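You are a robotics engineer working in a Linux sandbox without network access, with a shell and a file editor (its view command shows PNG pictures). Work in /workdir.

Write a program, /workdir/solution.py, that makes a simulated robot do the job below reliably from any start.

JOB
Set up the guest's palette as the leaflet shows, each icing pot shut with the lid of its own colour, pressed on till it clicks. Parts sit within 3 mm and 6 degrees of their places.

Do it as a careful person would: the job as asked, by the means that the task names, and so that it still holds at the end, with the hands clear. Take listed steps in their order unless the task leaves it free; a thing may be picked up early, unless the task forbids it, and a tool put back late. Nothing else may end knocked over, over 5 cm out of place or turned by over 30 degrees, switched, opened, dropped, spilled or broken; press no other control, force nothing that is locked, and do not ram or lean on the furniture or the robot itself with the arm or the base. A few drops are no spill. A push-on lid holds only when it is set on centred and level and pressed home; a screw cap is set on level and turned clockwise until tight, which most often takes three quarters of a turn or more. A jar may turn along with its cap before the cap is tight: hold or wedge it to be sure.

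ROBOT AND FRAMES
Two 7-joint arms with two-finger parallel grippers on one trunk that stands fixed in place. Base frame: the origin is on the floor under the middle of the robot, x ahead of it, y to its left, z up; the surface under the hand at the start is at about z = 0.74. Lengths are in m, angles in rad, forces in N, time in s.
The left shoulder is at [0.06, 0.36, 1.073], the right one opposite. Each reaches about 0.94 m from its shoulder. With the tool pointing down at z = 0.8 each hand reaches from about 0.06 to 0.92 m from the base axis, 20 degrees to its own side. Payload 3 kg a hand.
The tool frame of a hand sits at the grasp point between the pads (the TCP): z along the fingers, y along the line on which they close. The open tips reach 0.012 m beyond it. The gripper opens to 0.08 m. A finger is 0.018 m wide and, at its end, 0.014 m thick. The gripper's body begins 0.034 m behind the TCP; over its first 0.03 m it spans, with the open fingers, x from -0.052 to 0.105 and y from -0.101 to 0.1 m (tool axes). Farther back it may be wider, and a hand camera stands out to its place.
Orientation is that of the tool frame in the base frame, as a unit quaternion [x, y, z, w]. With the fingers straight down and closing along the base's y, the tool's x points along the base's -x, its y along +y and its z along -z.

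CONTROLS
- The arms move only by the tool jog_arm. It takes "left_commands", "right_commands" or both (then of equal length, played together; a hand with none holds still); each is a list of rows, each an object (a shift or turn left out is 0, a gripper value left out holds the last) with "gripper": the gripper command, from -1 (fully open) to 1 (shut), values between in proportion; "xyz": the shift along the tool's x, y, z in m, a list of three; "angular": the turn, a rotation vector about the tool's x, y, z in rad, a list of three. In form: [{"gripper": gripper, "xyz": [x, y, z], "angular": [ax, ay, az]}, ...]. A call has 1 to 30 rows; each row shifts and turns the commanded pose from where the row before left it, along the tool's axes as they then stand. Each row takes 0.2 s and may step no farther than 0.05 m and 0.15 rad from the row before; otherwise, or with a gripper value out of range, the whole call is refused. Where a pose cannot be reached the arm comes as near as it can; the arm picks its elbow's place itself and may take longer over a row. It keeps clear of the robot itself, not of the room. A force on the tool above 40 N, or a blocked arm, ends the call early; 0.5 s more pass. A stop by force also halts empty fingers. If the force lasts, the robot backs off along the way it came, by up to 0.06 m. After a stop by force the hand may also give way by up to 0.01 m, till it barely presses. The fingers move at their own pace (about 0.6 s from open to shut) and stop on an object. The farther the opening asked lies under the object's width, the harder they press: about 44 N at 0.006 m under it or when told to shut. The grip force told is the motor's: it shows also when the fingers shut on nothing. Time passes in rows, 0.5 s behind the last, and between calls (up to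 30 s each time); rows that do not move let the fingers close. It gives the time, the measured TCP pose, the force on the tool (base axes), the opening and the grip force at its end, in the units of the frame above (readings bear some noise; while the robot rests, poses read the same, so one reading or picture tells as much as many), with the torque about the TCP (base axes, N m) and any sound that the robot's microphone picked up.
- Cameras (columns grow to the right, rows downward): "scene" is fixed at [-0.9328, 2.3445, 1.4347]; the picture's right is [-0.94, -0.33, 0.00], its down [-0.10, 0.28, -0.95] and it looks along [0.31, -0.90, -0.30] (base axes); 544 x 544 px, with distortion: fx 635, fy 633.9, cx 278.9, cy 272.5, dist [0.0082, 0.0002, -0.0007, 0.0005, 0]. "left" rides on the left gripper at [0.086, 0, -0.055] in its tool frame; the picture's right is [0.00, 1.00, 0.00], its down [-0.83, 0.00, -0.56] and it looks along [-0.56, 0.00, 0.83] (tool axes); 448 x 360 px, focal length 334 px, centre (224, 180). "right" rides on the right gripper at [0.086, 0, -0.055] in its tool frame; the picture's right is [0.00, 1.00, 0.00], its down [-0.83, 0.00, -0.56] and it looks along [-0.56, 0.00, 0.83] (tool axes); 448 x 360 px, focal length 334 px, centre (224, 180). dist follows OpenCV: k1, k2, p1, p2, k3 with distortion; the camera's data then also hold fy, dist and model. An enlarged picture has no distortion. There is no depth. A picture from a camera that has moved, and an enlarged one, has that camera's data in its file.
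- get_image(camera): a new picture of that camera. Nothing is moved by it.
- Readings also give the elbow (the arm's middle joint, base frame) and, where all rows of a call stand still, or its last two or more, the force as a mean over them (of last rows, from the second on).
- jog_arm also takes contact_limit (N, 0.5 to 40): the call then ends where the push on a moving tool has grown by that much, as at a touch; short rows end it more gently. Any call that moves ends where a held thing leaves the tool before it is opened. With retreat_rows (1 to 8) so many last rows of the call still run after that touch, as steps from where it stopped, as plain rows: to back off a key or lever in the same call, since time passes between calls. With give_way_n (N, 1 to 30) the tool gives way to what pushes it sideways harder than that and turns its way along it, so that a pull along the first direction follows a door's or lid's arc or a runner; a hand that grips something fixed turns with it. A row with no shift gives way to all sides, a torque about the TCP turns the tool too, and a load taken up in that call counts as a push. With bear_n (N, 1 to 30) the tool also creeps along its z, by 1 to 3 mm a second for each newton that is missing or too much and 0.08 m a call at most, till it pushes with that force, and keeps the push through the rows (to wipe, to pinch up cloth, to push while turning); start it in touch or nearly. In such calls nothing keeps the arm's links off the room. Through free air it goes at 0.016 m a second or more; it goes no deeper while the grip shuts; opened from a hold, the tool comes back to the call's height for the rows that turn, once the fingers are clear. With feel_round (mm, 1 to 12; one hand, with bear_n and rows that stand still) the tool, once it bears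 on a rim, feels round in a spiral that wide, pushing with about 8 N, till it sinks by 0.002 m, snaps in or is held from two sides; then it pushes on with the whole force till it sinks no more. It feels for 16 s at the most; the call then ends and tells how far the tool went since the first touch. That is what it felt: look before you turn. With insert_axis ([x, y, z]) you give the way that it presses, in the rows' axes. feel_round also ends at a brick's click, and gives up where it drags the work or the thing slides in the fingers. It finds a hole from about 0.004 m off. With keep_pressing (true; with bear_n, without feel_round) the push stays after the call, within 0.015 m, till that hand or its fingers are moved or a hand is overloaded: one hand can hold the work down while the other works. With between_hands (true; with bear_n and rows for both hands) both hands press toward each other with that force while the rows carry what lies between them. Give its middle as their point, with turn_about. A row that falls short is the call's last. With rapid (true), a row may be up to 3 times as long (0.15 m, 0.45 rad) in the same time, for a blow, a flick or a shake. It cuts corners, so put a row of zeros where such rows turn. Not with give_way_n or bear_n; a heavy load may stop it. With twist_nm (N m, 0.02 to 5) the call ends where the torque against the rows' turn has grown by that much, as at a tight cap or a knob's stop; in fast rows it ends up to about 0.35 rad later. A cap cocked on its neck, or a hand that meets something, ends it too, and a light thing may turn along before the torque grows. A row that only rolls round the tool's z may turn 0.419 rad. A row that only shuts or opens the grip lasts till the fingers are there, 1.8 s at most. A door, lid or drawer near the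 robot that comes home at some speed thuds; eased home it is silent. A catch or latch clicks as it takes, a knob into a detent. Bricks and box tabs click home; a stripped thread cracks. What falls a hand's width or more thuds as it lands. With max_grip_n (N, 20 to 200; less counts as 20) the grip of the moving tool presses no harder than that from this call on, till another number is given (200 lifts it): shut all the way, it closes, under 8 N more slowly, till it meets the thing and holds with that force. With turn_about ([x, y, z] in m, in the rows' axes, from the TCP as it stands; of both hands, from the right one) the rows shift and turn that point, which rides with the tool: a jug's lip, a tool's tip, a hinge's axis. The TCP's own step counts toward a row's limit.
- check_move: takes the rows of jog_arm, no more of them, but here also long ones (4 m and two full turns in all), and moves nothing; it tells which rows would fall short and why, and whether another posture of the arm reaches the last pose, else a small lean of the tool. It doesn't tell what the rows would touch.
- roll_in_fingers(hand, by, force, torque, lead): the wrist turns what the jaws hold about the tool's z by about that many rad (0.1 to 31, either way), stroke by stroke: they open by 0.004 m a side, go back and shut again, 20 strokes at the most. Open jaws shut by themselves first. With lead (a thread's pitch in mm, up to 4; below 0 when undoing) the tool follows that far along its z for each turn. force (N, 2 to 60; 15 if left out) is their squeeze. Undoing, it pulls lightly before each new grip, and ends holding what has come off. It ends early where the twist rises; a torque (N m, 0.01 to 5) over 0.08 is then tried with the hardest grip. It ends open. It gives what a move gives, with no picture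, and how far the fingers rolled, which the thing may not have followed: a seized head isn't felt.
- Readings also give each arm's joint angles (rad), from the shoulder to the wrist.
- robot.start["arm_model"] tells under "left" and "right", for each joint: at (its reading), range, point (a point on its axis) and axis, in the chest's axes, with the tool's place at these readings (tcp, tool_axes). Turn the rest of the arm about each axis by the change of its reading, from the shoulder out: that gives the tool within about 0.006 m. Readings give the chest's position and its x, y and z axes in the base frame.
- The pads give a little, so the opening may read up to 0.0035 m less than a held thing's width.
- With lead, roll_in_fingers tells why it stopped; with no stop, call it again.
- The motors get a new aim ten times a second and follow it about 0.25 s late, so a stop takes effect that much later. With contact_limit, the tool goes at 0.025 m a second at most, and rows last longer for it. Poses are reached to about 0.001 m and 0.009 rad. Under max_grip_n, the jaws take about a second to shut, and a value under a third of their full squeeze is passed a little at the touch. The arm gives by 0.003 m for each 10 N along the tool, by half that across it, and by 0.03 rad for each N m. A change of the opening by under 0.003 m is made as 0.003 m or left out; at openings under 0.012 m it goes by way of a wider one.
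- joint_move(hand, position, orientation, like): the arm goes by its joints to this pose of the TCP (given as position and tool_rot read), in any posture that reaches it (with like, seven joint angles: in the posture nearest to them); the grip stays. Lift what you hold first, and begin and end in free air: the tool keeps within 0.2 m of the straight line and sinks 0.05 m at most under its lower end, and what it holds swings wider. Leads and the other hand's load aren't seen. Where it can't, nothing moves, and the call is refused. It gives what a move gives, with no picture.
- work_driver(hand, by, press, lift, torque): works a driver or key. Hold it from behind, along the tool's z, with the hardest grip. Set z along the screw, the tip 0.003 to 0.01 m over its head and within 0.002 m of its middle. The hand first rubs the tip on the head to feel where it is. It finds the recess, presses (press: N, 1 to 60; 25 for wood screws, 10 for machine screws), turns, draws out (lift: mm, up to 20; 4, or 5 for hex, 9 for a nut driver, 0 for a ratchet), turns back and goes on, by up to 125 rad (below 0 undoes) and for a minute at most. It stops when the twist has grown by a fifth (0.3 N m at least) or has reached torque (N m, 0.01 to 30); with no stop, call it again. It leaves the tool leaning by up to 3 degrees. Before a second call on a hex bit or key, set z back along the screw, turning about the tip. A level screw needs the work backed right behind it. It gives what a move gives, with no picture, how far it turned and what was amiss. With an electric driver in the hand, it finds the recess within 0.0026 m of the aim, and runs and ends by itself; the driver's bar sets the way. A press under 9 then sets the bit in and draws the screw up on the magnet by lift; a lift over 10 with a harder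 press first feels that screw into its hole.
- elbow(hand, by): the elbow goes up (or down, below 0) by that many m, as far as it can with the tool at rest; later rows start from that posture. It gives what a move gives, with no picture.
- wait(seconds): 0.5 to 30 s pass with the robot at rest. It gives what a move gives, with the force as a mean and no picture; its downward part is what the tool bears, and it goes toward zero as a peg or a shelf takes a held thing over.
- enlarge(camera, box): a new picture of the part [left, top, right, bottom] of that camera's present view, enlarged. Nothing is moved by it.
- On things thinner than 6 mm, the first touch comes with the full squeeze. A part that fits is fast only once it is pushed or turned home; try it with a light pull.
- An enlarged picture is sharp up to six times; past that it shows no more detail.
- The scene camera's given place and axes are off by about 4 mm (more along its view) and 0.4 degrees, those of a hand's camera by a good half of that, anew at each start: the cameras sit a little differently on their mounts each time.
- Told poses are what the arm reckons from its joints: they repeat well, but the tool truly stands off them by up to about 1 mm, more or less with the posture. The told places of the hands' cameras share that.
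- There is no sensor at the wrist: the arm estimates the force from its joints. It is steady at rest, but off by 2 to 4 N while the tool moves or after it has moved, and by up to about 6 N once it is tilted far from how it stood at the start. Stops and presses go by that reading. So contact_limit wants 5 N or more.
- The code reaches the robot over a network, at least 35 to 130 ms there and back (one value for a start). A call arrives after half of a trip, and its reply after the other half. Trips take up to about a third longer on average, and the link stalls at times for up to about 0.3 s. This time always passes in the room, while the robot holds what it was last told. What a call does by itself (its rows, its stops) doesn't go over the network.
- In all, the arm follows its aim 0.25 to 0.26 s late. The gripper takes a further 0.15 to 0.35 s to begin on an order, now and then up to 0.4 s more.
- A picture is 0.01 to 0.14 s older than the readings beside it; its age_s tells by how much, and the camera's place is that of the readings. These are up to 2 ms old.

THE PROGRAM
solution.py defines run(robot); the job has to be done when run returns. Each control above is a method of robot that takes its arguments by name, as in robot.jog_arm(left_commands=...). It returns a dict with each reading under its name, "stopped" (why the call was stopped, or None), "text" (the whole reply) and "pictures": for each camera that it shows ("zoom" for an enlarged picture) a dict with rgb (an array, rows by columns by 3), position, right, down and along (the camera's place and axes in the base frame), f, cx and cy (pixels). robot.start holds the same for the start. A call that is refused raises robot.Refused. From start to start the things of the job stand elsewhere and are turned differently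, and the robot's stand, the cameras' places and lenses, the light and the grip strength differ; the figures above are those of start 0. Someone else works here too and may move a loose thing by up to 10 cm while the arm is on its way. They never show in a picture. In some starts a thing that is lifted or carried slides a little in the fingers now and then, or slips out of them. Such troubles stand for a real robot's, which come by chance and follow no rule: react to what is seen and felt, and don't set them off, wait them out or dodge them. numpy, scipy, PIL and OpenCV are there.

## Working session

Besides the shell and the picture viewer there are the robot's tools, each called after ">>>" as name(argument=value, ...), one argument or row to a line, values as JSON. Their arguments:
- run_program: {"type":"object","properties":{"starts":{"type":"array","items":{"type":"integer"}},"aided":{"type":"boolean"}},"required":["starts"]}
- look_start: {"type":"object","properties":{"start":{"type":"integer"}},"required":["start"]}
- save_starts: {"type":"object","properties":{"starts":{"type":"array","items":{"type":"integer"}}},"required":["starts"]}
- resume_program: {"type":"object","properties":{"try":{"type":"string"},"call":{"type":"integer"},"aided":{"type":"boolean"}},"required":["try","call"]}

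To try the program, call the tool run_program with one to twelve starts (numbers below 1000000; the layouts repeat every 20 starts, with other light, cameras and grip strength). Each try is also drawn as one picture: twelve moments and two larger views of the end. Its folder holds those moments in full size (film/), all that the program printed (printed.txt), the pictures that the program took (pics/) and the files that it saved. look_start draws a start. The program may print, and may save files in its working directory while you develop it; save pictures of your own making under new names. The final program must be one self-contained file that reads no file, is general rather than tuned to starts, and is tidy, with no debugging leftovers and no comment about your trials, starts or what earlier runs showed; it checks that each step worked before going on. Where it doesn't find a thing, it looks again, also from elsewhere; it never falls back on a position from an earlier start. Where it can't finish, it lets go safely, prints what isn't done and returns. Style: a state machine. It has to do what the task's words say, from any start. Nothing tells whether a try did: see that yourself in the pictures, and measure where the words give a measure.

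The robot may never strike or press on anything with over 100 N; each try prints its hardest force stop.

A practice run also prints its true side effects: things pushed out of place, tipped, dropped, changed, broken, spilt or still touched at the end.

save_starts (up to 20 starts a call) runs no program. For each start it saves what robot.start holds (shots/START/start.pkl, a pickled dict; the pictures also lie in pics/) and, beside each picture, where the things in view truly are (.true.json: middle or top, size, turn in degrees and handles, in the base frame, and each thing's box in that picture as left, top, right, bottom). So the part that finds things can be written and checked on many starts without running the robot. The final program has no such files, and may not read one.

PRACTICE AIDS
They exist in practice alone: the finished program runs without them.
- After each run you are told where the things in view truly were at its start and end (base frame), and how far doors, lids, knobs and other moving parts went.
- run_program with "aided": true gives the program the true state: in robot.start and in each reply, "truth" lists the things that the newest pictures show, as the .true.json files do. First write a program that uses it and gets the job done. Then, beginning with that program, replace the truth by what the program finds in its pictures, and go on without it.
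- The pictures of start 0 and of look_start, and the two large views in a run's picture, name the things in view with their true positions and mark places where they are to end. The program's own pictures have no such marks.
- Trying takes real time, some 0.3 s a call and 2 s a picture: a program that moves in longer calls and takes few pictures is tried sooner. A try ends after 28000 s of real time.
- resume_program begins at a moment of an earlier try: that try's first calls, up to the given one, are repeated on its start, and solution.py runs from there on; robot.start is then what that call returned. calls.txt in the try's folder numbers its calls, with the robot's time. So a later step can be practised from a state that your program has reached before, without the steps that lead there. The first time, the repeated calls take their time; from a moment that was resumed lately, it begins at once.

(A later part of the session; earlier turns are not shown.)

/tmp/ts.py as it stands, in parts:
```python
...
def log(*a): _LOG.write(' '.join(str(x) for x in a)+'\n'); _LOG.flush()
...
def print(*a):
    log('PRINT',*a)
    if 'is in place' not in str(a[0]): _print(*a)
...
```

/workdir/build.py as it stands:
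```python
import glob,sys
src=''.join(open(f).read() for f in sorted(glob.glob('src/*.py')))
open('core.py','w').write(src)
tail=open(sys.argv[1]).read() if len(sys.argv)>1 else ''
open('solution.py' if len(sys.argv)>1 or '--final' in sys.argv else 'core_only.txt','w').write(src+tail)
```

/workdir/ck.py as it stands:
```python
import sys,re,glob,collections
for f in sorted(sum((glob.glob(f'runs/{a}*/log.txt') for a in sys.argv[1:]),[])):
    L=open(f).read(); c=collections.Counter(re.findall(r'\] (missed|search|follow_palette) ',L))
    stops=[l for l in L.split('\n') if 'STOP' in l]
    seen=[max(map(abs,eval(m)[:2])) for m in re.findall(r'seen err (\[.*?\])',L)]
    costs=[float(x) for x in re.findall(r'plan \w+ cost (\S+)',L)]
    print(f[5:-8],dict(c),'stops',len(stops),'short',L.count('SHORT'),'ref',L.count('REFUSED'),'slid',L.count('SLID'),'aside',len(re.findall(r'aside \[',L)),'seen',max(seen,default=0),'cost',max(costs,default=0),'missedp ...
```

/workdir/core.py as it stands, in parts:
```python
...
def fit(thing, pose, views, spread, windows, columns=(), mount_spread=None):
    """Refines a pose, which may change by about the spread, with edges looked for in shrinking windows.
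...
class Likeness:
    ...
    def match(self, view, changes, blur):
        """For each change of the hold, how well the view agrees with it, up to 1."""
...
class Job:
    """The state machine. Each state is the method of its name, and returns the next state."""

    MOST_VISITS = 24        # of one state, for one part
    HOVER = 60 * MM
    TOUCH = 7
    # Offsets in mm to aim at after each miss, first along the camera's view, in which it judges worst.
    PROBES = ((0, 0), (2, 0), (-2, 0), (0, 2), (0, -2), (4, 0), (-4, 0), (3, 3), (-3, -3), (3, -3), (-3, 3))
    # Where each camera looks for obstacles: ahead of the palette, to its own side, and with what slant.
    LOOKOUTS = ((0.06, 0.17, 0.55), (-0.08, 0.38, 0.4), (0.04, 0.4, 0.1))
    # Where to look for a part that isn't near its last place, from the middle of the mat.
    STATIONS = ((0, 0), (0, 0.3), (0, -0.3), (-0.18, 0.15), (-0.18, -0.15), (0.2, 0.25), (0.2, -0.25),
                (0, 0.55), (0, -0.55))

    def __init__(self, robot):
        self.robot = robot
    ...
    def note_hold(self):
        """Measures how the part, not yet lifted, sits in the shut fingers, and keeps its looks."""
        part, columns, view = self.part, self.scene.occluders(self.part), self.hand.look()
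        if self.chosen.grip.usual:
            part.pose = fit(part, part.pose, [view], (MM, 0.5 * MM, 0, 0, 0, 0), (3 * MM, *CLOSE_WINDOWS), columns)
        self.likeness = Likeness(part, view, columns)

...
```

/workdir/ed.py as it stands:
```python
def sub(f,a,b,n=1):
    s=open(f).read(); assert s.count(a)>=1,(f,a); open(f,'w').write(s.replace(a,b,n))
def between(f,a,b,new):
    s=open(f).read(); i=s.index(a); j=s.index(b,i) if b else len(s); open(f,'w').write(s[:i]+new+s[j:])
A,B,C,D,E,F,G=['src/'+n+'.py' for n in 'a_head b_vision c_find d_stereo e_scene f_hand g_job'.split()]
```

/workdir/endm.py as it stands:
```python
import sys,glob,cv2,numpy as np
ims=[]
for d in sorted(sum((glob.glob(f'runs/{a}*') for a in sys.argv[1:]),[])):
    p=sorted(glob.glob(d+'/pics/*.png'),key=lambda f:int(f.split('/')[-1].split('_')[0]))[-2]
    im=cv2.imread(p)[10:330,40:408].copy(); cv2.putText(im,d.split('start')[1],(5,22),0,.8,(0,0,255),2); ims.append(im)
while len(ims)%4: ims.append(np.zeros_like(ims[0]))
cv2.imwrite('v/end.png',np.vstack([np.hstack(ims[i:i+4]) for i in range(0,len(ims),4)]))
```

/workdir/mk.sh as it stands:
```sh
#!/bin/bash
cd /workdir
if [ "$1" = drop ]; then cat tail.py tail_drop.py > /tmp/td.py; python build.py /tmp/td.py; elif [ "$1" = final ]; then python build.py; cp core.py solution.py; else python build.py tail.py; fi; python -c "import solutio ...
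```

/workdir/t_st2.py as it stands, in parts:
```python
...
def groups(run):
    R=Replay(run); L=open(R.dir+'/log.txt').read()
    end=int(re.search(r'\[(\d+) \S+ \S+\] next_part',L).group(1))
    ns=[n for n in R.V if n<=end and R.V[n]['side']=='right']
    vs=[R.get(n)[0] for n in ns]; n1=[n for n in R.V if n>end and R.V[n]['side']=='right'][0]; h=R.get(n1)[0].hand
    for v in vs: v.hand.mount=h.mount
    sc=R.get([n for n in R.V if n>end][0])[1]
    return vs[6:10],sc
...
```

```bash
cd /workdir; python ck.py 025; python sm.py 025; python endm.py 025; grep -h STOP runs/025*/log.txt | cut -c1-200 | head -30
```

```text
025_start110 {} stops 3 short 0 ref 0 slid 0 aside 0 seen 116.4 cost 14.79 missedparts [] end 563 790.1 1257.355
025_start111 {'missed': 2, 'search': 1} stops 5 short 0 ref 0 slid 0 aside 0 seen 1.3 cost 6.44 missedparts ['black shaker', 'black shaker'] end 599 798.9 1325.297
025_start112 {} stops 1 short 0 ref 0 slid 0 aside 0 seen 72.7 cost 7.04 missedparts [] end 572 752.7 1253.570
025_start113 {'search': 1} stops 4 short 0 ref 0 slid 0 aside 0 seen 88.7 cost 6.97 missedparts [] end 603 827.3 1323.572
025_start114 {} stops 1 short 0 ref 0 slid 0 aside 0 seen 79.3 cost 3.77 missedparts [] end 562 731.7 1247.809
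025_start115 {'missed': 2} stops 3 short 0 ref 0 slid 0 aside 0 seen 77.3 cost 5.45 missedparts ['orange lid', 'orange lid'] end 587 810.9 1358.513
025_start116 {'search': 3} stops 3 short 0 ref 0 slid 1 aside 3 seen 3.1 cost 11.73 missedparts [] end 725 1011.2 1626.59
025_start117 {'search': 1} stops 0 short 0 ref 0 slid 0 aside 0 seen 1.4 cost 7.82 missedparts [] end 595 787.7 1306.249
025_start118 {} stops 3 short 0 ref 0 slid 0 aside 0 seen 1.2 cost 4.18 missedparts [] end 562 735.2 1225.070
025_start119 {'missed': 2} stops 1 short 0 ref 0 slid 2 aside 0 seen 87.9 cost 5.14 missedparts ['orange lid', 'orange lid'] end 600 784.2 1392.873
025_start120 {} stops 2 short 0 ref 0 slid 0 aside 0 seen 1.3 cost 5.52 missedparts [] end 570 762.1 1179.298
025_start121 {'missed': 2} stops 2 short 0 ref 0 slid 0 aside 0 seen 1.5 cost 6.91 missedparts ['black shaker', 'black shaker'] end 578 762.8 1272.572
== 025_start110
== 025_start111
#566 blue brush is no longer seen in its place.;  => OK 16s
== 025_start112
== 025_start113
#234 orange pot SLIP; z0 e0.4 t0.0/0; P(r c3 rel0 seat)  => OK 80s
== 025_start114
== 025_start115
== 025_start116
#249 orange pot GONE; z0 e0.1 t0.0/0; P(l c3 rel0 seat)  => OK 67s
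#538 white shaker SLIP; z0 e0.3 t0.0/0; P(l c0 rel0 seat)  => OK 64s
#595 black shaker SLIP; z16 e1.4 t91.5/89; P(r c8 rel80 aside11) P(r c0 rel0 seat)  => OK 126s
== 025_start117
== 025_start118
== 025_start119
== 025_start120
== 025_start121
  STOP 216 jog_arm {'contact_limit': 7} stopped in row 8 (left hand): the force on the tool changed by as much as was asked; the commanded pose now lies on the row's line, as far along as the tool got
  STOP 260 jog_arm {'contact_limit': 7} stopped in row 8 (left hand): the force on the tool changed by as much as was asked; the commanded pose now lies on the row's line, as far along as the tool got
  STOP 489 jog_arm {'contact_limit': 7} stopped in row 9 (left hand): the force on the tool changed by as much as was asked; the commanded pose now lies on the row's line, as far along as the tool got
  STOP 147 jog_arm {'contact_limit': 7} stopped in row 8 (right hand): the force on the tool changed by as much as was asked; the commanded pose now lies on the row's line, as far along as the tool go
  STOP 213 jog_arm {'contact_limit': 7} stopped in row 8 (right hand): the force on the tool changed by as much as was asked; the commanded pose now lies on the row's line, as far along as the tool go
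  STOP 468 jog_arm {'contact_limit': 7} stopped in row 9 (left hand): the force on the tool changed by as much as was asked; the commanded pose now lies on the row's line, as far along as the tool got
  STOP 492 jog_arm {'contact_limit': 7} stopped in row 4 (right hand): the force on the tool changed by as much as was asked; the commanded pose now lies on the row's line, as far along as the tool go
  STOP 499 jog_arm {'contact_limit': 7} stopped in row 4 (right hand): the force on the tool changed by as much as was asked; the commanded pose now lies on the row's line, as far along as the tool go
  STOP 265 jog_arm {'contact_limit': 7} stopped in row 8 (left hand): the force on the tool changed by as much as was asked; the commanded pose now lies on the row's line, as far along as the tool got
  STOP 234 jog_arm {} stopped in row 4 (left hand): the held thing left the tool; the commanded pose is now the measured one [[-1.1, 1.2, -0.3]]
  STOP 279 jog_arm {'contact_limit': 7} stopped in row 8 (right hand): the force on the tool changed by as much as was asked; the commanded pose now lies on the row's line, as far along as the tool go
  STOP 510 jog_arm {'contact_limit': 7} stopped in row 9 (right hand): the force on the tool changed by as much as was asked; the commanded pose now lies on the row's line, as far along as the tool go
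  STOP 532 jog_arm {'contact_limit': 7} stopped in row 9 (right hand): the force on the tool changed by as much as was asked; the commanded pose now lies on the row's line, as far along as the tool go
  STOP 147 jog_arm {'contact_limit': 7} stopped in row 8 (right hand): the force on the tool changed by as much as was asked; the commanded pose now lies on the row's line, as far along as the tool go
  STOP 237 jog_arm {'contact_limit': 7} stopped in row 8 (left hand): the force on the tool changed by as much as was asked; the commanded pose now lies on the row's line, as far along as the tool got
  STOP 259 jog_arm {'contact_limit': 7} stopped in row 8 (left hand): the force on the tool changed by as much as was asked; the commanded pose now lies on the row's line, as far along as the tool got
  STOP 568 jog_arm {'contact_limit': 7} stopped in row 17 (right hand): the force on the tool changed by as much as was asked; the commanded pose now lies on the row's line, as far along as the tool g
  STOP 221 jog_arm {'contact_limit': 7} stopped in row 10 (left hand): the force on the tool changed by as much as was asked; the commanded pose now lies on the row's line, as far along as the tool go
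  STOP 538 jog_arm {} stopped in row 2 (left hand): the held thing left the tool; the commanded pose is now the measured one [[-0.2, 1.8, -0.9]]
  STOP 595 jog_arm {} stopped in row 5 (left hand): the held thing left the tool; the commanded pose is now the measured one [[0.7, 1.3, -0.3]]
  STOP 191 jog_arm {'contact_limit': 7} stopped in row 8 (right hand): the force on the tool changed by as much as was asked; the commanded pose now lies on the row's line, as far along as the tool go
  STOP 257 jog_arm {'contact_limit': 7} stopped in row 8 (right hand): the force on the tool changed by as much as was asked; the commanded pose now lies on the row's line, as far along as the tool go
  STOP 515 jog_arm {'contact_limit': 7} stopped in row 18 (right hand): the force on the tool changed by as much as was asked; the commanded pose now lies on the row's line, as far along as the tool g
  STOP 238 jog_arm {'contact_limit': 7} stopped in row 8 (left hand): the force on the tool changed by as much as was asked; the commanded pose now lies on the row's line, as far along as the tool got
  STOP 215 jog_arm {'contact_limit': 7} stopped in row 8 (left hand): the force on the tool changed by as much as was asked; the commanded pose now lies on the row's line, as far along as the tool got
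  STOP 494 jog_arm {'contact_limit': 7} stopped in row 10 (left hand): the force on the tool changed by as much as was asked; the commanded pose now lies on the row's line, as far along as the tool go
  STOP 493 jog_arm {'contact_limit': 7} stopped in row 5 (left hand): the force on the tool changed by as much as was asked; the commanded pose now lies on the row's line, as far along as the tool got
  STOP 500 jog_arm {'contact_limit': 7} stopped in row 3 (left hand): the force on the tool changed by as much as was asked; the commanded pose now lies on the row's line, as far along as the tool got
```

View /workdir/v/end.png

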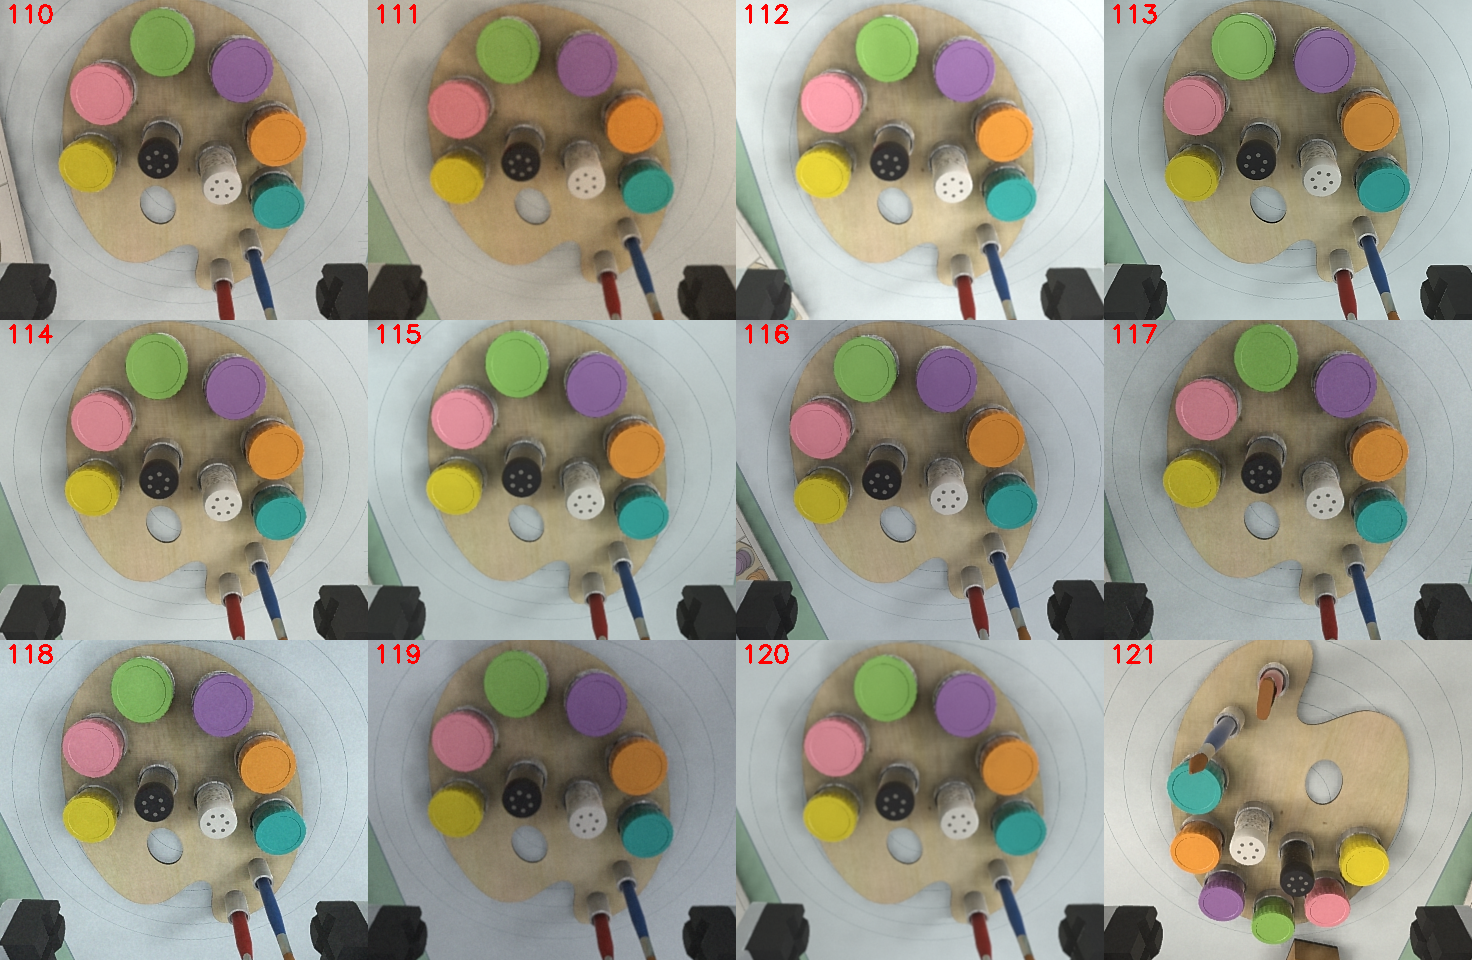

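```bash
cd /workdir && for s in 111 121; do echo == $s; awk '/plan black shaker/,/black shaker is in place/' runs/025_start$s/log.txt | cut -c1-190 | grep -v '^\[.*\(carry\|next_part\)'; done; for s in 115 119; do echo == $s; awk '/plan orange lid/,/orange lid is in place/' runs/025_start$s/log.txt | cut -c1-190| grep -v '^\[.*\(carry\|next_part\)'; done
```

```text
== 111
[472 611s 1058r] plan black shaker left
  plan right cost 0.91 tilt 0 yaw 15 -7 lean 0 0 at [662.9, -121.7, 740.0] aside False grip [0.0, 0.0, 52.0] open 0.013
[475 617s 1065r] approach black shaker right
  seen err [0.6, 0.2, 0.0] tilt 0.0/0
[478 624s 1073r] grasp black shaker right
  hold#485 by [-1.1, 0.2, 0.0] w 0.03 f 22.4 err [-0.4, -0.6, 0.0] tilt 0.4/0
[487 636s 1088r] aim black shaker right
  load#489 kept by [0.0, 0.0, 0.0] 0.0deg kin err [-0.4, -0.0, 0.4] tilt 0.1/0 err [-0.4, -0.0, 0.4] tilt 0.1/0
  pal#489 True seatmove [0.5, -0.5] sup 0.81/113 err [1.4, -0.2, 0.0] tilt 0.0/0 miss [-1.8, 1.0, 53.9]
[491 641s 1098r] insert black shaker right
  STOP 492 jog_arm {'contact_limit': 7} stopped in row 4 (right hand): the force on the tool changed by as much as was asked; the commanded pose now lies on the row's line, as far along as t
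  left 14.0 F [-0.7, -0.8, 1.7] w 0.03
[492 643s 1100r] missed black shaker right
[494 645s 1104r] aim black shaker right
  load#496 kept by [0.0, 0.0, 0.0] 0.0deg kin err [0.1, 0.4, -0.4] tilt 0.4/1 err [0.1, 0.4, -0.4] tilt 0.4/1
  pal#496 True seatmove [-0.1, 0.2] sup 0.80/117 err [1.3, 0.0, 0.0] tilt 0.0/0 miss [-0.2, -0.1, 54.1]
[498 650s 1113r] insert black shaker right
  STOP 499 jog_arm {'contact_limit': 7} stopped in row 4 (right hand): the force on the tool changed by as much as was asked; the commanded pose now lies on the row's line, as far along as t
  left 14.0 F [0.8, -0.8, 1.0] w 0.03
[499 652s 1116r] missed black shaker right
[501 654s 1119r] aim black shaker right
  load#503 kept by [0.0, 0.0, 0.0] 0.0deg kin err [0.1, 0.1, 0.2] tilt 0.1/0 err [0.1, 0.1, 0.2] tilt 0.1/0
  pal#503 True seatmove [0.1, -0.2] sup 0.82/116 err [1.4, -0.2, 0.0] tilt 0.0/0 miss [-0.3, 0.2, 53.7]
[505 659s 1130r] insert black shaker right
  left -0.2 F [0.3, -0.1, 3.6] w 0.03
[506 662s 1135r] release black shaker right
[508 665s 1138r] verify black shaker right
  pal#510 True seatmove [-0.2, -0.1] sup 0.77/118 err [1.2, -0.3, 0.0] tilt 0.0/0 
PRINT The black shaker is in place.
== 121
[475 613s 1052r] plan black shaker left
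  plan left cost 0.05 tilt 0 yaw -30 -29 lean 0 0 at [628.8, 346.4, 740.0] aside False grip [0.0, 0.0, 52.0] open 0.013
[476 613s 1053r] approach black shaker left
  seen err [-0.4, -0.6, 0.0] tilt 0.0/0
[479 618s 1057r] grasp black shaker left
  hold#486 by [-1.5, -0.3, 0.0] w 0.0304 f 23.8 err [-1.2, 0.5, -0.0] tilt 0.4/0
[488 630s 1073r] aim black shaker left
  load#490 kept by [0.0, 0.0, 0.0] 0.0deg kin err [-1.2, -0.2, 0.3] tilt 0.1/0 err [-1.2, -0.2, 0.3] tilt 0.1/0
  pal#490 True seatmove [-0.0, -0.2] sup 0.86/118 err [-0.8, -0.9, 0.0] tilt 0.0/0 miss [-0.6, 0.3, 53.8]
[492 636s 1082r] insert black shaker left
  STOP 493 jog_arm {'contact_limit': 7} stopped in row 5 (left hand): the force on the tool changed by as much as was asked; the commanded pose now lies on the row's line, as far along as th
  left 13.1 F [-0.6, 0.3, 0.3] w 0.0304
[493 637s 1085r] missed black shaker left
[495 640s 1089r] aim black shaker left
  load#497 kept by [0.0, 0.0, 0.0] 0.0deg kin err [-1.2, 0.4, 0.6] tilt 0.2/0 err [-1.2, 0.4, 0.6] tilt 0.2/0
  pal#497 True seatmove [0.4, -0.2] sup 0.89/115 err [-0.4, -1.0, 0.0] tilt 0.0/0 miss [0.2, -0.9, 54.1]
[499 645s 1097r] insert black shaker left
  STOP 500 jog_arm {'contact_limit': 7} stopped in row 3 (left hand): the force on the tool changed by as much as was asked; the commanded pose now lies on the row's line, as far along as th
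  left 14.6 F [-1.1, 0.4, -0.1] w 0.0304
[500 646s 1099r] missed black shaker left
[502 648s 1102r] aim black shaker left
  load#504 kept by [0.0, 0.0, 0.0] 0.0deg kin err [-1.6, -0.3, 0.4] tilt 0.4/0 err [-1.6, -0.3, 0.4] tilt 0.4/0
  pal#504 True seatmove [0.1, -0.2] sup 0.89/115 err [-0.2, -1.3, 0.0] tilt 0.0/0 miss [0.4, -0.4, 53.9]
[506 654s 1111r] insert black shaker left
  left 0.3 F [-2.4, -0.8, 2.7] w 0.0304
[507 656s 1116r] release black shaker left
[509 659s 1119r] verify black shaker left
  pal#511 True seatmove [-0.1, -0.2] sup 0.83/121 err [-0.3, -1.5, 0.0] tilt 0.0/0 
PRINT The black shaker is in place.
== 115
[293 406s 678r] plan orange lid left
  plan left cost 0.62 tilt 0 yaw -68 -68 lean 0 0 at [399.1, -203.8, 740.0] aside False grip [0.0, 0.0, 14.3] open 0.013
[294 406s 680r] approach orange lid left
  seen err [-1.5, -1.6, 0.5] tilt 0.0/0
[297 411s 686r] grasp orange lid left
  hold#304 by [-1.0, -0.5, 0.0] w 0.0451 f 29.0 err [-1.8, 0.2, -0.5] tilt 0.3/0
[306 423s 706r] aim orange lid left
  load#308 kept by [0.0, 0.0, 0.0] 0.0deg kin err [-1.2, -1.6, 0.4] tilt 0.3/0 err [-1.2, -1.6, 0.4] tilt 0.3/0
  pal#308 True seatmove [0.4, -0.1] sup 0.86/124 err [-1.1, -1.5, 0.0] tilt 0.0/0 miss [-0.6, -0.8, 47.6]
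[310 429s 721r] press orange lid left
  left 5.8 F [-1.4, 1.0, 9.4] w 0.0451
  prof MISSED 10.9:-1 9.6:-2 8.0:-2 7.0:1 6.7:5 6.2:6 5.8:9
[316 434s 735r] missed orange lid left
[318 436s 742r] aim orange lid left
  load#320 kept by [-0.2, 0.0, 0.0] 2.5deg kin err [-0.5, -1.4, -0.5] tilt 0.4/2 err [-0.6, -1.2, -0.5] tilt 2.0/2
  pal#320 True seatmove [0.0, 0.2] sup 0.89/123 err [-1.1, -1.3, 0.0] tilt 0.0/0 miss [-0.1, -0.5, 47.7]
[322 442s 754r] press orange lid left
  left 8.0 F [-1.8, 1.7, 6.9] w 0.0451
  prof MISSED 9.7:-3 8.8:-1 8.2:0 8.1:4 8.0:7
[326 445s 762r] missed orange lid left
[328 448s 769r] aim orange lid left
  load#330 kept by [0.0, 0.0, 0.0] -0.2deg kin err [-0.7, -1.0, -0.1] tilt 0.4/1 err [-0.7, -1.0, -0.1] tilt 0.6/1
  pal#330 True seatmove [0.2, -0.0] sup 0.87/129 err [-0.8, -1.6, 0.0] tilt 0.0/0 miss [-0.3, -0.5, 48.1]
[332 453s 783r] press orange lid left
  HEARD 341 snap
  left -0.1 F [-2.0, 2.2, 17.4] w 0.0451
  prof RELEASE 11.1:-1 9.4:1 7.8:2 6.9:3 6.4:4 2.8:-0 1.1:3 0.9:8 0.8:12 -0.1:17
[341 461s 804r] release orange lid left
[343 465s 811r] verify orange lid left
  pal#345 True seatmove [-0.4, -0.1] sup 0.86/153 err [-1.4, -0.3, 0.0] tilt 0.0/0 
PRINT The orange lid is in place.
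== 119
[294 389s 668r] plan orange lid left
  plan left cost 0.46 tilt 0 yaw -60 -60 lean 0 0 at [568.3, -172.3, 740.0] aside False grip [0.0, 0.0, 14.3] open 0.013
[295 389s 671r] approach orange lid left
  seen err [-1.3, 0.2, 0.5] tilt 0.0/0
[298 394s 677r] grasp orange lid left
  hold#305 by [-0.5, -0.3, 0.0] w 0.0454 f 42.8 err [-0.7, 1.6, -0.5] tilt 0.1/0
[307 406s 699r] aim orange lid left
  load#309 kept by [0.0, 0.0, 0.0] 0.0deg kin err [-1.0, 1.2, -0.3] tilt 0.4/0 err [-1.0, 1.2, -0.3] tilt 0.4/0
  pal#309 True seatmove [-0.2, 0.3] sup 0.87/123 err [-0.4, -0.1, 0.0] tilt 0.0/0 miss [-1.1, -1.6, 48.9]
[311 411s 713r] press orange lid left
  left 5.4 F [-2.2, 3.9, 12.0] w 0.0454
  prof MISSED 11.2:2 9.9:2 8.0:2 6.9:3 6.7:6 6.4:8 5.9:9 5.4:12
[318 416s 726r] missed orange lid left
[320 419s 731r] aim orange lid left
  load#322 SLID by [0.0, 0.0, -0.2] 3.7deg kin err [-1.2, 0.9, -0.2] tilt 0.4/4 err [-1.3, 0.9, -0.4] tilt 4.0/4
[323 422s 738r] aim orange lid left
  load#325 kept by [-0.0, 0.0, -0.0] 0.1deg kin err [-1.4, 1.1, -0.2] tilt 0.6/1 err [-1.4, 1.1, -0.2] tilt 0.6/1
  pal#325 True seatmove [0.2, -0.1] sup 0.79/132 err [-0.2, -0.0, 0.0] tilt 0.0/0 miss [-0.8, -0.5, 49.0]
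[327 427s 749r] press orange lid left
  left 5.5 F [-1.3, 2.3, 9.0] w 0.0455
  prof MISSED 10.4:0 9.2:0 7.8:2 7.7:5 7.3:7 6.1:7 5.5:9
[333 432s 763r] missed orange lid left
[335 434s 769r] aim orange lid left
  load#337 SLID by [-0.1, 0.0, -0.0] 8.4deg kin err [-1.9, 0.8, 0.1] tilt 0.6/9 err [-2.0, 1.0, 0.1] tilt 8.7/9
[338 438s 778r] aim orange lid left
  load#340 kept by [0.1, 0.0, -0.1] -0.7deg kin err [-1.5, 0.9, -0.4] tilt 0.6/1 err [-1.4, 0.8, -0.4] tilt 0.5/1
  pal#340 True seatmove [-0.3, -0.2] sup 0.76/145 err [-0.6, -0.1, 0.0] tilt 0.0/0 miss [-0.5, -0.7, 48.8]
[342 443s 790r] press orange lid left
  HEARD 352 snap
  left -0.6 F [-2.7, 4.8, 17.2] w 0.0455
  prof RELEASE 11.2:1 9.2:0 7.4:0 6.2:0 4.3:1 3.5:0 1.0:1 0.6:7 0.5:11 0.3:15 -0.6:17
[352 451s 809r] release orange lid left
[354 454s 815r] verify orange lid left
  pal#356 True seatmove [0.1, 0.2] sup 0.80/157 err [-1.4, 0.1, 0.0] tilt 0.0/0 
PRINT The orange lid is in place.
```

```bash
cd /workdir && cat > bias.py <<'EOF'
import sys,re,glob,collections,numpy as np
R=collections.defaultdict(list); M=collections.Counter()
for f in sorted(sum((glob.glob(f'runs/{a}*/log.txt') for a in sys.argv[1:]),[])):
    yaw=a=None; miss=0
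    for l in open(f):
        m=re.match(r'\[\d+ \d+s \d+r\] (\w+) (\w+) (\w+)',l)
        if m:
            st,col,kind=m.groups()
            if st=='missed': miss+=1
            if st=='release':
                if miss: M[kind,miss]+=1
                M[kind,'all']+=1
                miss=0
        m=re.match(r'  plan (\w+) cost \S+ tilt (\S+) yaw (\S+) (\S+)',l)
        if m: yaw=np.radians(float(m.group(4))); tilt=float(m.group(2)); side=m.group(1)
        m=re.match(r'  hold#\d+ by (\[.*?\])',l)
        if m: hb=eval(m.group(1))
        m=re.match(r'  load#\d+ kept.* err (\[[^\]]*\]) tilt \S+$',l.rstrip())
        if m: a=np.array(eval(m.group(1)))
        m=re.match(r'  pal#\d+ True .* err (\[[^\]]*\]) tilt \S+ miss',l)
        if m and a is not None and not miss and np.abs(a).max()<4:
            b=np.array(eval(m.group(1))); c,s=np.cos(yaw),np.sin(yaw); T=np.array([[c,s],[-s,c]])
            R[kind if kind!='shaker' else col].append([*(T@(b-a)[:2]),*(T@a[:2]),*(T@b[:2]),*hb[:2]]); a=None
np.set_printoptions(precision=2,suppress=True)
for k,v in R.items(): v=np.array(v); print(k,len(v),'off/part/pal/hold mean',v.mean(0),'sd',v.std(0))
print(sorted(M.items(),key=str))
EOF
python bias.py 018 019 021 023 025
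```

```text
pot 303 off/part/pal/hold mean [ 0.07  0.04 -0.26 -0.04 -0.2  -0.    0.11 -0.04] sd [0.61 0.52 0.67 0.73 0.79 0.8  0.5  0.4 ]
lid 278 off/part/pal/hold mean [-0.19  0.12  0.22  0.21  0.03  0.33  0.09  0.16] sd [0.63 0.44 0.85 0.62 0.78 0.68 0.6  0.38]
white 49 off/part/pal/hold mean [-0.69  0.26  0.45 -0.05 -0.25  0.21  0.52 -0.02] sd [0.99 0.6  1.16 0.59 0.83 0.65 0.79 0.25]
black 50 off/part/pal/hold mean [-0.02 -0.07 -0.31  0.06 -0.32 -0.   -0.33 -0.02] sd [1.2  0.64 1.24 0.68 0.73 0.73 0.97 0.29]
brush 96 off/part/pal/hold mean [ 0.52  0.11 -0.5   0.04  0.02  0.15 -0.36 -0.02] sd [0.76 0.71 0.93 0.71 0.87 0.76 0.98 0.29]
[(('brush', 'all'), 98), (('brush', 1), 1), (('lid', 'all'), 298), (('lid', 1), 1), (('lid', 2), 7), (('lid', 4), 1), (('pot', 'all'), 303), (('shaker', 'all'), 99), (('shaker', 2), 2)]
```

```bash
cd /workdir && cat >> bias.py <<'EOF'
for k,v in R.items():
    v=np.array(v); print(k,[f"{g}: {np.mean(v[:,0]+g*v[:,6]):.2f}±{np.std(v[:,0]+g*v[:,6]):.2f}" for g in (0,.3,.5,.7,1)],'y',[f"{g}: {np.std(v[:,1]+g*v[:,7]):.2f}" for g in (0,.5,1)], 'max',np.abs(v[:,0]).max().round(1),np.abs(v[:,0]+v[:,6]).max().round(1))
EOF
python bias.py 018 019 021 023 025 | tail -5
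```

```text
pot ['0: 0.07±0.61', '0.3: 0.10±0.60', '0.5: 0.12±0.61', '0.7: 0.14±0.63', '1: 0.18±0.69'] y ['0: 0.52', '0.5: 0.57', '1: 0.67'] max 2.1 2.0
lid ['0: -0.19±0.63', '0.3: -0.16±0.62', '0.5: -0.15±0.65', '0.7: -0.13±0.69', '1: -0.10±0.79'] y ['0: 0.44', '0.5: 0.50', '1: 0.60'] max 2.0 2.6
white ['0: -0.69±0.99', '0.3: -0.54±0.81', '0.5: -0.43±0.71', '0.7: -0.33±0.63', '1: -0.17±0.58'] y ['0: 0.60', '0.5: 0.56', '1: 0.55'] max 2.6 1.3
black ['0: -0.02±1.20', '0.3: -0.12±0.96', '0.5: -0.19±0.82', '0.7: -0.25±0.71', '1: -0.35±0.62'] y ['0: 0.64', '0.5: 0.65', '1: 0.69'] max 2.2 1.7
brush ['0: 0.52±0.76', '0.3: 0.41±0.81', '0.5: 0.34±0.89', '0.7: 0.27±1.01', '1: 0.16±1.23'] y ['0: 0.71', '0.5: 0.74', '1: 0.80'] max 2.2 2.7
```

```bash
cd /workdir && python - <<'EOF'
from ed import *
sub(G,"""        if self.chosen.grip.usual:
            part.pose = fit(part, part.pose, [view]""","""        if self.chosen.grip.usual and part.kind != "shaker":        # a shaker's holes have placed it better
            part.pose = fit(part, part.pose, [view]""")
sub(G,"PROBES = ((0, 0), (2, 0), (-2, 0), (0, 2), (0, -2), (4, 0), (-4, 0),","PROBES = ((0, 0), (-2, 0), (2, 0), (0, 2), (0, -2), (-4, 0), (4, 0),")
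EOF
./mk.sh drop && echo ok
```

```text
ok
```

>>> run_program(
  starts=[50,51,52,53,54,55],
  aided=true,
)

```text
start 50: the program ran to its end; ended at 1065 s after 767 calls; force stops 0; side effects: none; picture: runs/026_start50/film.png
truly, at the start (base frame, m): welled palette middle [0.47, 0.005, 0.757], turned -90.0 degrees; icing pot middle [0.494, 0.221, 0.757], turned 109.0 degrees; icing pot middle [0.297, 0.092, 0.757], turned 151.0 degrees; icing pot middle [0.334, 0.202, 0.757], turned -80.0 degrees; icing pot middle [0.423, 0.286, 0.757], turned 7.0 degrees; icing pot middle [0.735, 0.259, 0.757], turned 136.0 degrees; icing pot middle [0.399, 0.205, 0.757], turned -171.0 degrees; sprinkle shaker middle [0.578, 0.2, 0.77], turned 122.0 degrees; sprinkle shaker middle [0.673, 0.287, 0.77], turned -179.0 degrees; round brush middle [0.559, -0.204, 0.813], turned -92.0 degrees; flat brush middle [0.557, -0.256, 0.806], turned -92.0 degrees; pot lid middle [0.306, -0.002, 0.745], turned 59.0 degrees; pot lid middle [0.332, -0.218, 0.745], turned 160.0 degrees; pot lid middle [0.596, -0.331, 0.745], turned -137.0 degrees; pot lid middle [0.299, -0.113, 0.745], turned 46.0 degrees; brush block middle [0.558, -0.23, 0.756], turned -92.0 degrees
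truly, at the end (base frame, m): welled palette middle [0.471, 0.005, 0.757], turned -90.0 degrees; icing pot middle [0.551, -0.021, 0.76], turned 107.0 degrees; icing pot middle [0.53, -0.08, 0.76], turned 150.0 degrees; icing pot middle [0.48, -0.116, 0.76], turned -79.0 degrees; icing pot middle [0.423, -0.092, 0.76], turned 0.0 degrees; sprinkle shaker middle [0.488, -0.035, 0.773], turned 121.0 degrees; sprinkle shaker middle [0.441, -0.009, 0.773], turned -96.0 degrees; round brush middle [0.408, 0.083, 0.812], turned -92.0 degrees; flat brush middle [0.437, 0.122, 0.806], turned -89.0 degrees; pot lid middle [0.551, -0.021, 0.775], turned 60.0 degrees; pot lid middle [0.53, -0.08, 0.775], turned 160.0 degrees; pot lid middle [0.48, -0.116, 0.775], turned -31.0 degrees; pot lid middle [0.423, -0.092, 0.775], turned 98.0 degrees; pot lid middle [0.393, -0.037, 0.775], turned 88.0 degrees; pot lid middle [0.388, 0.025, 0.775], turned -5.0 degrees; roof biscuit middle [0.325, -0.461, 0.744], turned -88.0 degrees
The palette is set up.

start 51: the program ran to its end; ended at 888 s after 655 calls; force stops 0; side effects: none; picture: runs/026_start51/film.png
truly, at the start (base frame, m): welled palette middle [0.47, -0.095, 0.757], turned -90.0 degrees; icing pot middle [0.317, -0.008, 0.757], turned -85.0 degrees; icing pot middle [0.303, -0.071, 0.757], turned 131.0 degrees; icing pot middle [0.356, 0.111, 0.757], turned -160.0 degrees; icing pot middle [0.582, 0.168, 0.757], turned -127.0 degrees; icing pot middle [0.628, 0.047, 0.757], turned 86.0 degrees; icing pot middle [0.288, 0.082, 0.757], turned -113.0 degrees; sprinkle shaker middle [0.662, -0.122, 0.77], turned -42.0 degrees; sprinkle shaker middle [0.724, 0.095, 0.77], turned -142.0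 degrees; round brush middle [0.64, -0.313, 0.813], turned -111.0 degrees; flat brush middle [0.621, -0.362, 0.806], turned -111.0 degrees; pot lid middle [0.503, -0.388, 0.745], turned -118.0 degrees; pot lid middle [0.454, -0.309, 0.745], turned -155.0 degrees; wall biscuit middle [0.487, -0.56, 0.778], turned -90.0 degrees; wall biscuit middle [0.529, -0.56, 0.778], turned -90.0 degrees; gable biscuit middle [0.571, -0.56, 0.807], turned -90.0 degrees
truly, at the end (base frame, m): welled palette middle [0.471, -0.094, 0.757], turned -90.0 degrees; icing pot middle [0.551, -0.12, 0.76], turned -86.0 degrees; icing pot middle [0.529, -0.18, 0.76], turned 131.0 degrees; icing pot middle [0.479, -0.214, 0.76], turned -167.0 degrees; icing pot middle [0.423, -0.192, 0.76], turned -154.0 degrees; icing pot middle [0.393, -0.138, 0.76], turned 86.0 degrees; icing pot middle [0.389, -0.074, 0.76], turned -113.0 degrees; sprinkle shaker middle [0.488, -0.135, 0.773], turned -64.0 degrees; sprinkle shaker middle [0.441, -0.109, 0.773], turned -121.0 degrees; round brush middle [0.408, -0.017, 0.812], turned -103.0 degrees; flat brush middle [0.438, 0.022, 0.806], turned -89.0 degrees; pot lid middle [0.551, -0.12, 0.775], turned -149.0 degrees; pot lid middle [0.529, -0.18, 0.775], turned -111.0 degrees; pot lid middle [0.479, -0.214, 0.775], turned 132.0 degrees; pot lid middle [0.423, -0.192, 0.775], turned 138.0 degrees; pot lid middle [0.393, -0.138, 0.775], turned 51.0 degrees
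The palette is set up.

start 52: the program ran to its end; ended at 1363 s after 938 calls; force stops 0; side effects: none; picture: runs/026_start52/film.png
truly, at the start (base frame, m): welled palette middle [0.488, 0.008, 0.757], turned -87.0 degrees; icing pot middle [0.316, 0.224, 0.757], turned 5.0 degrees; icing pot middle [0.576, 0.212, 0.757], turned 72.0 degrees; icing pot middle [0.315, 0.12, 0.757], turned -72.0 degrees; icing pot middle [0.503, 0.237, 0.757], turned 32.0 degrees; icing pot middle [0.427, 0.271, 0.757], turned 148.0 degrees; sprinkle shaker middle [0.357, 0.299, 0.77], turned 75.0 degrees; sprinkle shaker middle [0.576, 0.28, 0.77], turned -10.0 degrees; round brush middle [0.567, -0.211, 0.813], turned -104.0 degrees; flat brush middle [0.554, -0.262, 0.806], turned -104.0 degrees; pot lid middle [0.354, -0.274, 0.745], turned 83.0 degrees; pot lid middle [0.353, -0.341, 0.745], turned -87.0 degrees; pot lid middle [0.428, -0.211, 0.745], turned 94.0 degrees; pot lid middle [0.439, -0.348, 0.745], turned -98.0 degrees; pot lid middle [0.282, -0.257, 0.745], turned 174.0 degrees; brush block middle [0.561, -0.236, 0.756], turned -104.0 degrees
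truly, at the end (base frame, m): welled palette middle [0.491, 0.008, 0.757], turned -87.0 degrees; icing pot middle [0.573, -0.014, 0.76], turned 35.0 degrees; icing pot middle [0.553, -0.075, 0.76], turned -27.0 degrees; icing pot middle [0.504, -0.112, 0.76], turned 65.0 degrees; icing pot middle [0.447, -0.091, 0.76], turned -70.0 degrees; sprinkle shaker middle [0.51, -0.03, 0.773], turned 141.0 degrees; sprinkle shaker middle [0.462, -0.007, 0.773], turned 0.0 degrees; round brush middle [0.425, 0.084, 0.812], turned -102.0 degrees; flat brush middle [0.453, 0.124, 0.806], turned -87.0 degrees; pot lid middle [0.573, -0.014, 0.775], turned 79.0 degrees; pot lid middle [0.553, -0.075, 0.775], turned -19.0 degrees; pot lid middle [0.504, -0.112, 0.775], turned 73.0 degrees; pot lid middle [0.447, -0.091, 0.775], turned 54.0 degrees; pot lid middle [0.415, -0.037, 0.775], turned -110.0 degrees; pot lid middle [0.408, 0.025, 0.775], turned -144.0 degrees; roof biscuit middle [0.325, -0.461, 0.744], turned -88.0 degrees
The palette is set up.

start 53: the program ran to its end; ended at 1012 s after 735 calls; force stops 0; side effects: none; picture: runs/026_start53/film.png
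truly, at the start (base frame, m): welled palette middle [0.47, -0.095, 0.757], turned -90.0 degrees; icing pot middle [0.375, 0.132, 0.757], turned -82.0 degrees; icing pot middle [0.685, 0.179, 0.757], turned 42.0 degrees; icing pot middle [0.538, 0.102, 0.757], turned -84.0 degrees; icing pot middle [0.298, 0.094, 0.757], turned -62.0 degrees; icing pot middle [0.657, -0.084, 0.757], turned 89.0 degrees; icing pot middle [0.272, -0.115, 0.757], turned 143.0 degrees; sprinkle shaker middle [0.658, 0.062, 0.77], turned 109.0 degrees; sprinkle shaker middle [0.477, 0.135, 0.77], turned -128.0 degrees; round brush middle [0.616, -0.298, 0.813], turned -101.0 degrees; flat brush middle [0.607, -0.35, 0.806], turned -101.0 degrees; pot lid middle [0.31, -0.298, 0.745], turned -56.0 degrees; pot lid middle [0.31, -0.21, 0.745], turned -115.0 degrees; pot lid middle [0.3, -0.382, 0.745], turned -111.0 degrees; pot lid middle [0.504, -0.378, 0.745], turned 114.0 degrees; pot lid middle [0.386, -0.291, 0.745], turned 13.0 degrees
truly, at the end (base frame, m): welled palette middle [0.47, -0.096, 0.757], turned -90.0 degrees; sprinkle shaker middle [0.488, -0.135, 0.773], turned 92.0 degrees; sprinkle shaker middle [0.44, -0.11, 0.773], turned 155.0 degrees; round brush middle [0.407, -0.018, 0.812], turned -93.0 degrees; flat brush middle [0.437, 0.021, 0.806], turned -89.0 degrees; pot lid middle [0.551, -0.122, 0.775], turned -56.0 degrees; pot lid middle [0.528, -0.182, 0.775], turned -106.0 degrees; pot lid middle [0.479, -0.216, 0.775], turned -112.0 degrees; pot lid middle [0.421, -0.194, 0.775], turned 94.0 degrees; pot lid middle [0.392, -0.138, 0.775], turned 43.0 degrees; pot lid middle [0.388, -0.075, 0.775], turned 74.0 degrees; roof biscuit middle [0.325, -0.561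, 0.744], turned -88.0 degrees; roof biscuit middle [0.412, -0.559, 0.744], turned -92.0 degrees; wall biscuit middle [0.487, -0.56, 0.778], turned -90.0 degrees; wall biscuit middle [0.529, -0.56, 0.778], turned -90.0 degrees; gable biscuit middle [0.571, -0.56, 0.807], turned -90.0 degrees
The palette is set up.

start 54: the program ran to its end; ended at 734 s after 556 calls; force stops 0; side effects: none; picture: runs/026_start54/film.png
truly, at the start (base frame, m): welled palette middle [0.52, 0.005, 0.757], turned -90.0 degrees; icing pot middle [0.453, 0.276, 0.757], turned -127.0 degrees; icing pot middle [0.347, 0.159, 0.757], turned 174.0 degrees; icing pot middle [0.433, 0.208, 0.757], turned -179.0 degrees; icing pot middle [0.373, 0.27, 0.757], turned 1.0 degrees; icing pot middle [0.652, 0.286, 0.757], turned 171.0 degrees; icing pot middle [0.594, 0.196, 0.757], turned -81.0 degrees; sprinkle shaker middle [0.592, 0.27, 0.77], turned 166.0 degrees; sprinkle shaker middle [0.517, 0.269, 0.77], turned -96.0 degrees; round brush middle [0.61, -0.196, 0.813], turned -88.0 degrees; flat brush middle [0.612, -0.247, 0.806], turned -88.0 degrees; pot lid middle [0.371, -0.19, 0.745], turned -99.0 degrees; pot lid middle [0.427, -0.326, 0.745], turned 20.0 degrees; pot lid middle [0.356, -0.074, 0.745], turned -116.0 degrees; pot lid middle [0.719, -0.275, 0.745], turned -88.0 degrees; pot lid middle [0.341, 0.048, 0.745], turned -113.0 degrees
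truly, at the end (base frame, m): welled palette middle [0.521, 0.004, 0.757], turned -90.0 degrees; icing pot middle [0.601, -0.023, 0.76], turned -127.0 degrees; icing pot middle [0.58, -0.082, 0.76], turned -171.0 degrees; icing pot middle [0.529, -0.116, 0.76], turned -175.0 degrees; icing pot middle [0.473, -0.094, 0.76], turned 1.0 degrees; icing pot middle [0.444, -0.038, 0.76], turned 164.0 degrees; round brush middle [0.61, -0.196, 0.813], turned -88.0 degrees; flat brush middle [0.612, -0.247, 0.806], turned -88.0 degrees; pot lid middle [0.371, -0.19, 0.745], turned -99.0 degrees; pot lid middle [0.427, -0.326, 0.745], turned 20.0 degrees; pot lid middle [0.719, -0.275, 0.745], turned -88.0 degrees; pot lid middle [0.438, 0.025, 0.775], turned -88.0 degrees; roof biscuit middle [0.375, -0.461, 0.744], turned -88.0 degrees; roof biscuit middle [0.462, -0.459, 0.744], turned -92.0 degrees; wall biscuit middle [0.537, -0.46, 0.778], turned -90.0 degrees; grooved board middle [0.51, -0.715, 0.747], turned -90.0 degrees
Too many tries at CARRY for the orange lid.
Not done: orange lid, purple lid, green lid, pink lid, yellow lid, white shaker, black shaker, red brush, blue brush.

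start 55: the program ran to its end; ended at 1087 s after 707 calls; force stops 0; side effects: none; picture: runs/026_start55/film.png
truly, at the start (base frame, m): welled palette middle [0.52, 0.005, 0.757], turned -90.0 degrees; icing pot middle [0.379, 0.199, 0.757], turned -70.0 degrees; icing pot middle [0.349, 0.088, 0.757], turned -97.0 degrees; icing pot middle [0.677, 0.121, 0.757], turned 147.0 degrees; icing pot middle [0.399, 0.284, 0.757], turned -104.0 degrees; icing pot middle [0.495, 0.244, 0.757], turned 157.0 degrees; icing pot middle [0.582, 0.275, 0.757], turned 79.0 degrees; sprinkle shaker middle [0.58, 0.215, 0.77], turned -9.0 degrees; sprinkle shaker middle [0.662, 0.204, 0.77], turned -166.0 degrees; round brush middle [0.637, -0.192, 0.813], turned -83.0 degrees; flat brush middle [0.643, -0.244, 0.806], turned -83.0 degrees; pot lid middle [0.413, -0.3, 0.745], turned 108.0 degrees; pot lid middle [0.509, -0.281, 0.745], turned -149.0 degrees; pot lid middle [0.73, -0.219, 0.745], turned -112.0 degrees; pot lid middle [0.4, -0.205, 0.745], turned 46.0 degrees; pot lid middle [0.335, -0.126, 0.745], turned 179.0 degrees
truly, at the end (base frame, m): welled palette middle [0.52, 0.001, 0.757], turned -90.0 degrees; icing pot middle [0.6, -0.026, 0.76], turned -70.0 degrees; icing pot middle [0.578, -0.085, 0.76], turned -104.0 degrees; icing pot middle [0.528, -0.12, 0.76], turned 124.0 degrees; icing pot middle [0.471, -0.097, 0.76], turned -105.0 degrees; icing pot middle [0.442, -0.041, 0.76], turned 156.0 degrees; icing pot middle [0.438, 0.023, 0.76], turned 78.0 degrees; sprinkle shaker middle [0.58, 0.215, 0.77], turned -9.0 degrees; sprinkle shaker middle [0.662, 0.204, 0.77], turned -166.0 degrees; round brush middle [0.637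, -0.192, 0.813], turned -83.0 degrees; flat brush middle [0.643, -0.244, 0.806], turned -83.0 degrees; pot lid middle [0.413, -0.3, 0.745], turned 108.0 degrees; pot lid middle [0.509, -0.281, 0.745], turned -149.0 degrees; pot lid middle [0.73, -0.219, 0.745], turned -112.0 degrees; pot lid middle [0.363, 0.083, 0.745], turned 94.0 degrees; pot lid middle [0.4, -0.205, 0.745], turned 46.0 degrees
No hand has a clear way to take the teal lid.
No hand has a clear way to take the teal lid.
No hand has a clear way to take the teal lid.
No hand has a clear way to take the teal lid.
No hand has a clear way to take the teal lid.
No hand has a clear way to take the teal lid.
No hand has a clear way to take the teal lid.
No hand has a clear way to take the teal lid.
No hand has a clear way to take the teal lid.
The fingers didn't get round the teal lid.
No hand has a clear way to take the teal lid.
No hand has a clear way to take the teal lid.
The fingers didn't get round the teal lid.
No hand has a clear way to take the teal lid.
No hand has a clear way to take the teal lid.
Too many tries at PLAN for the teal lid.
Not done: teal lid, orange lid, purple lid, green lid, pink lid, yellow lid, white shaker, black shaker, red brush, blue brush.
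```

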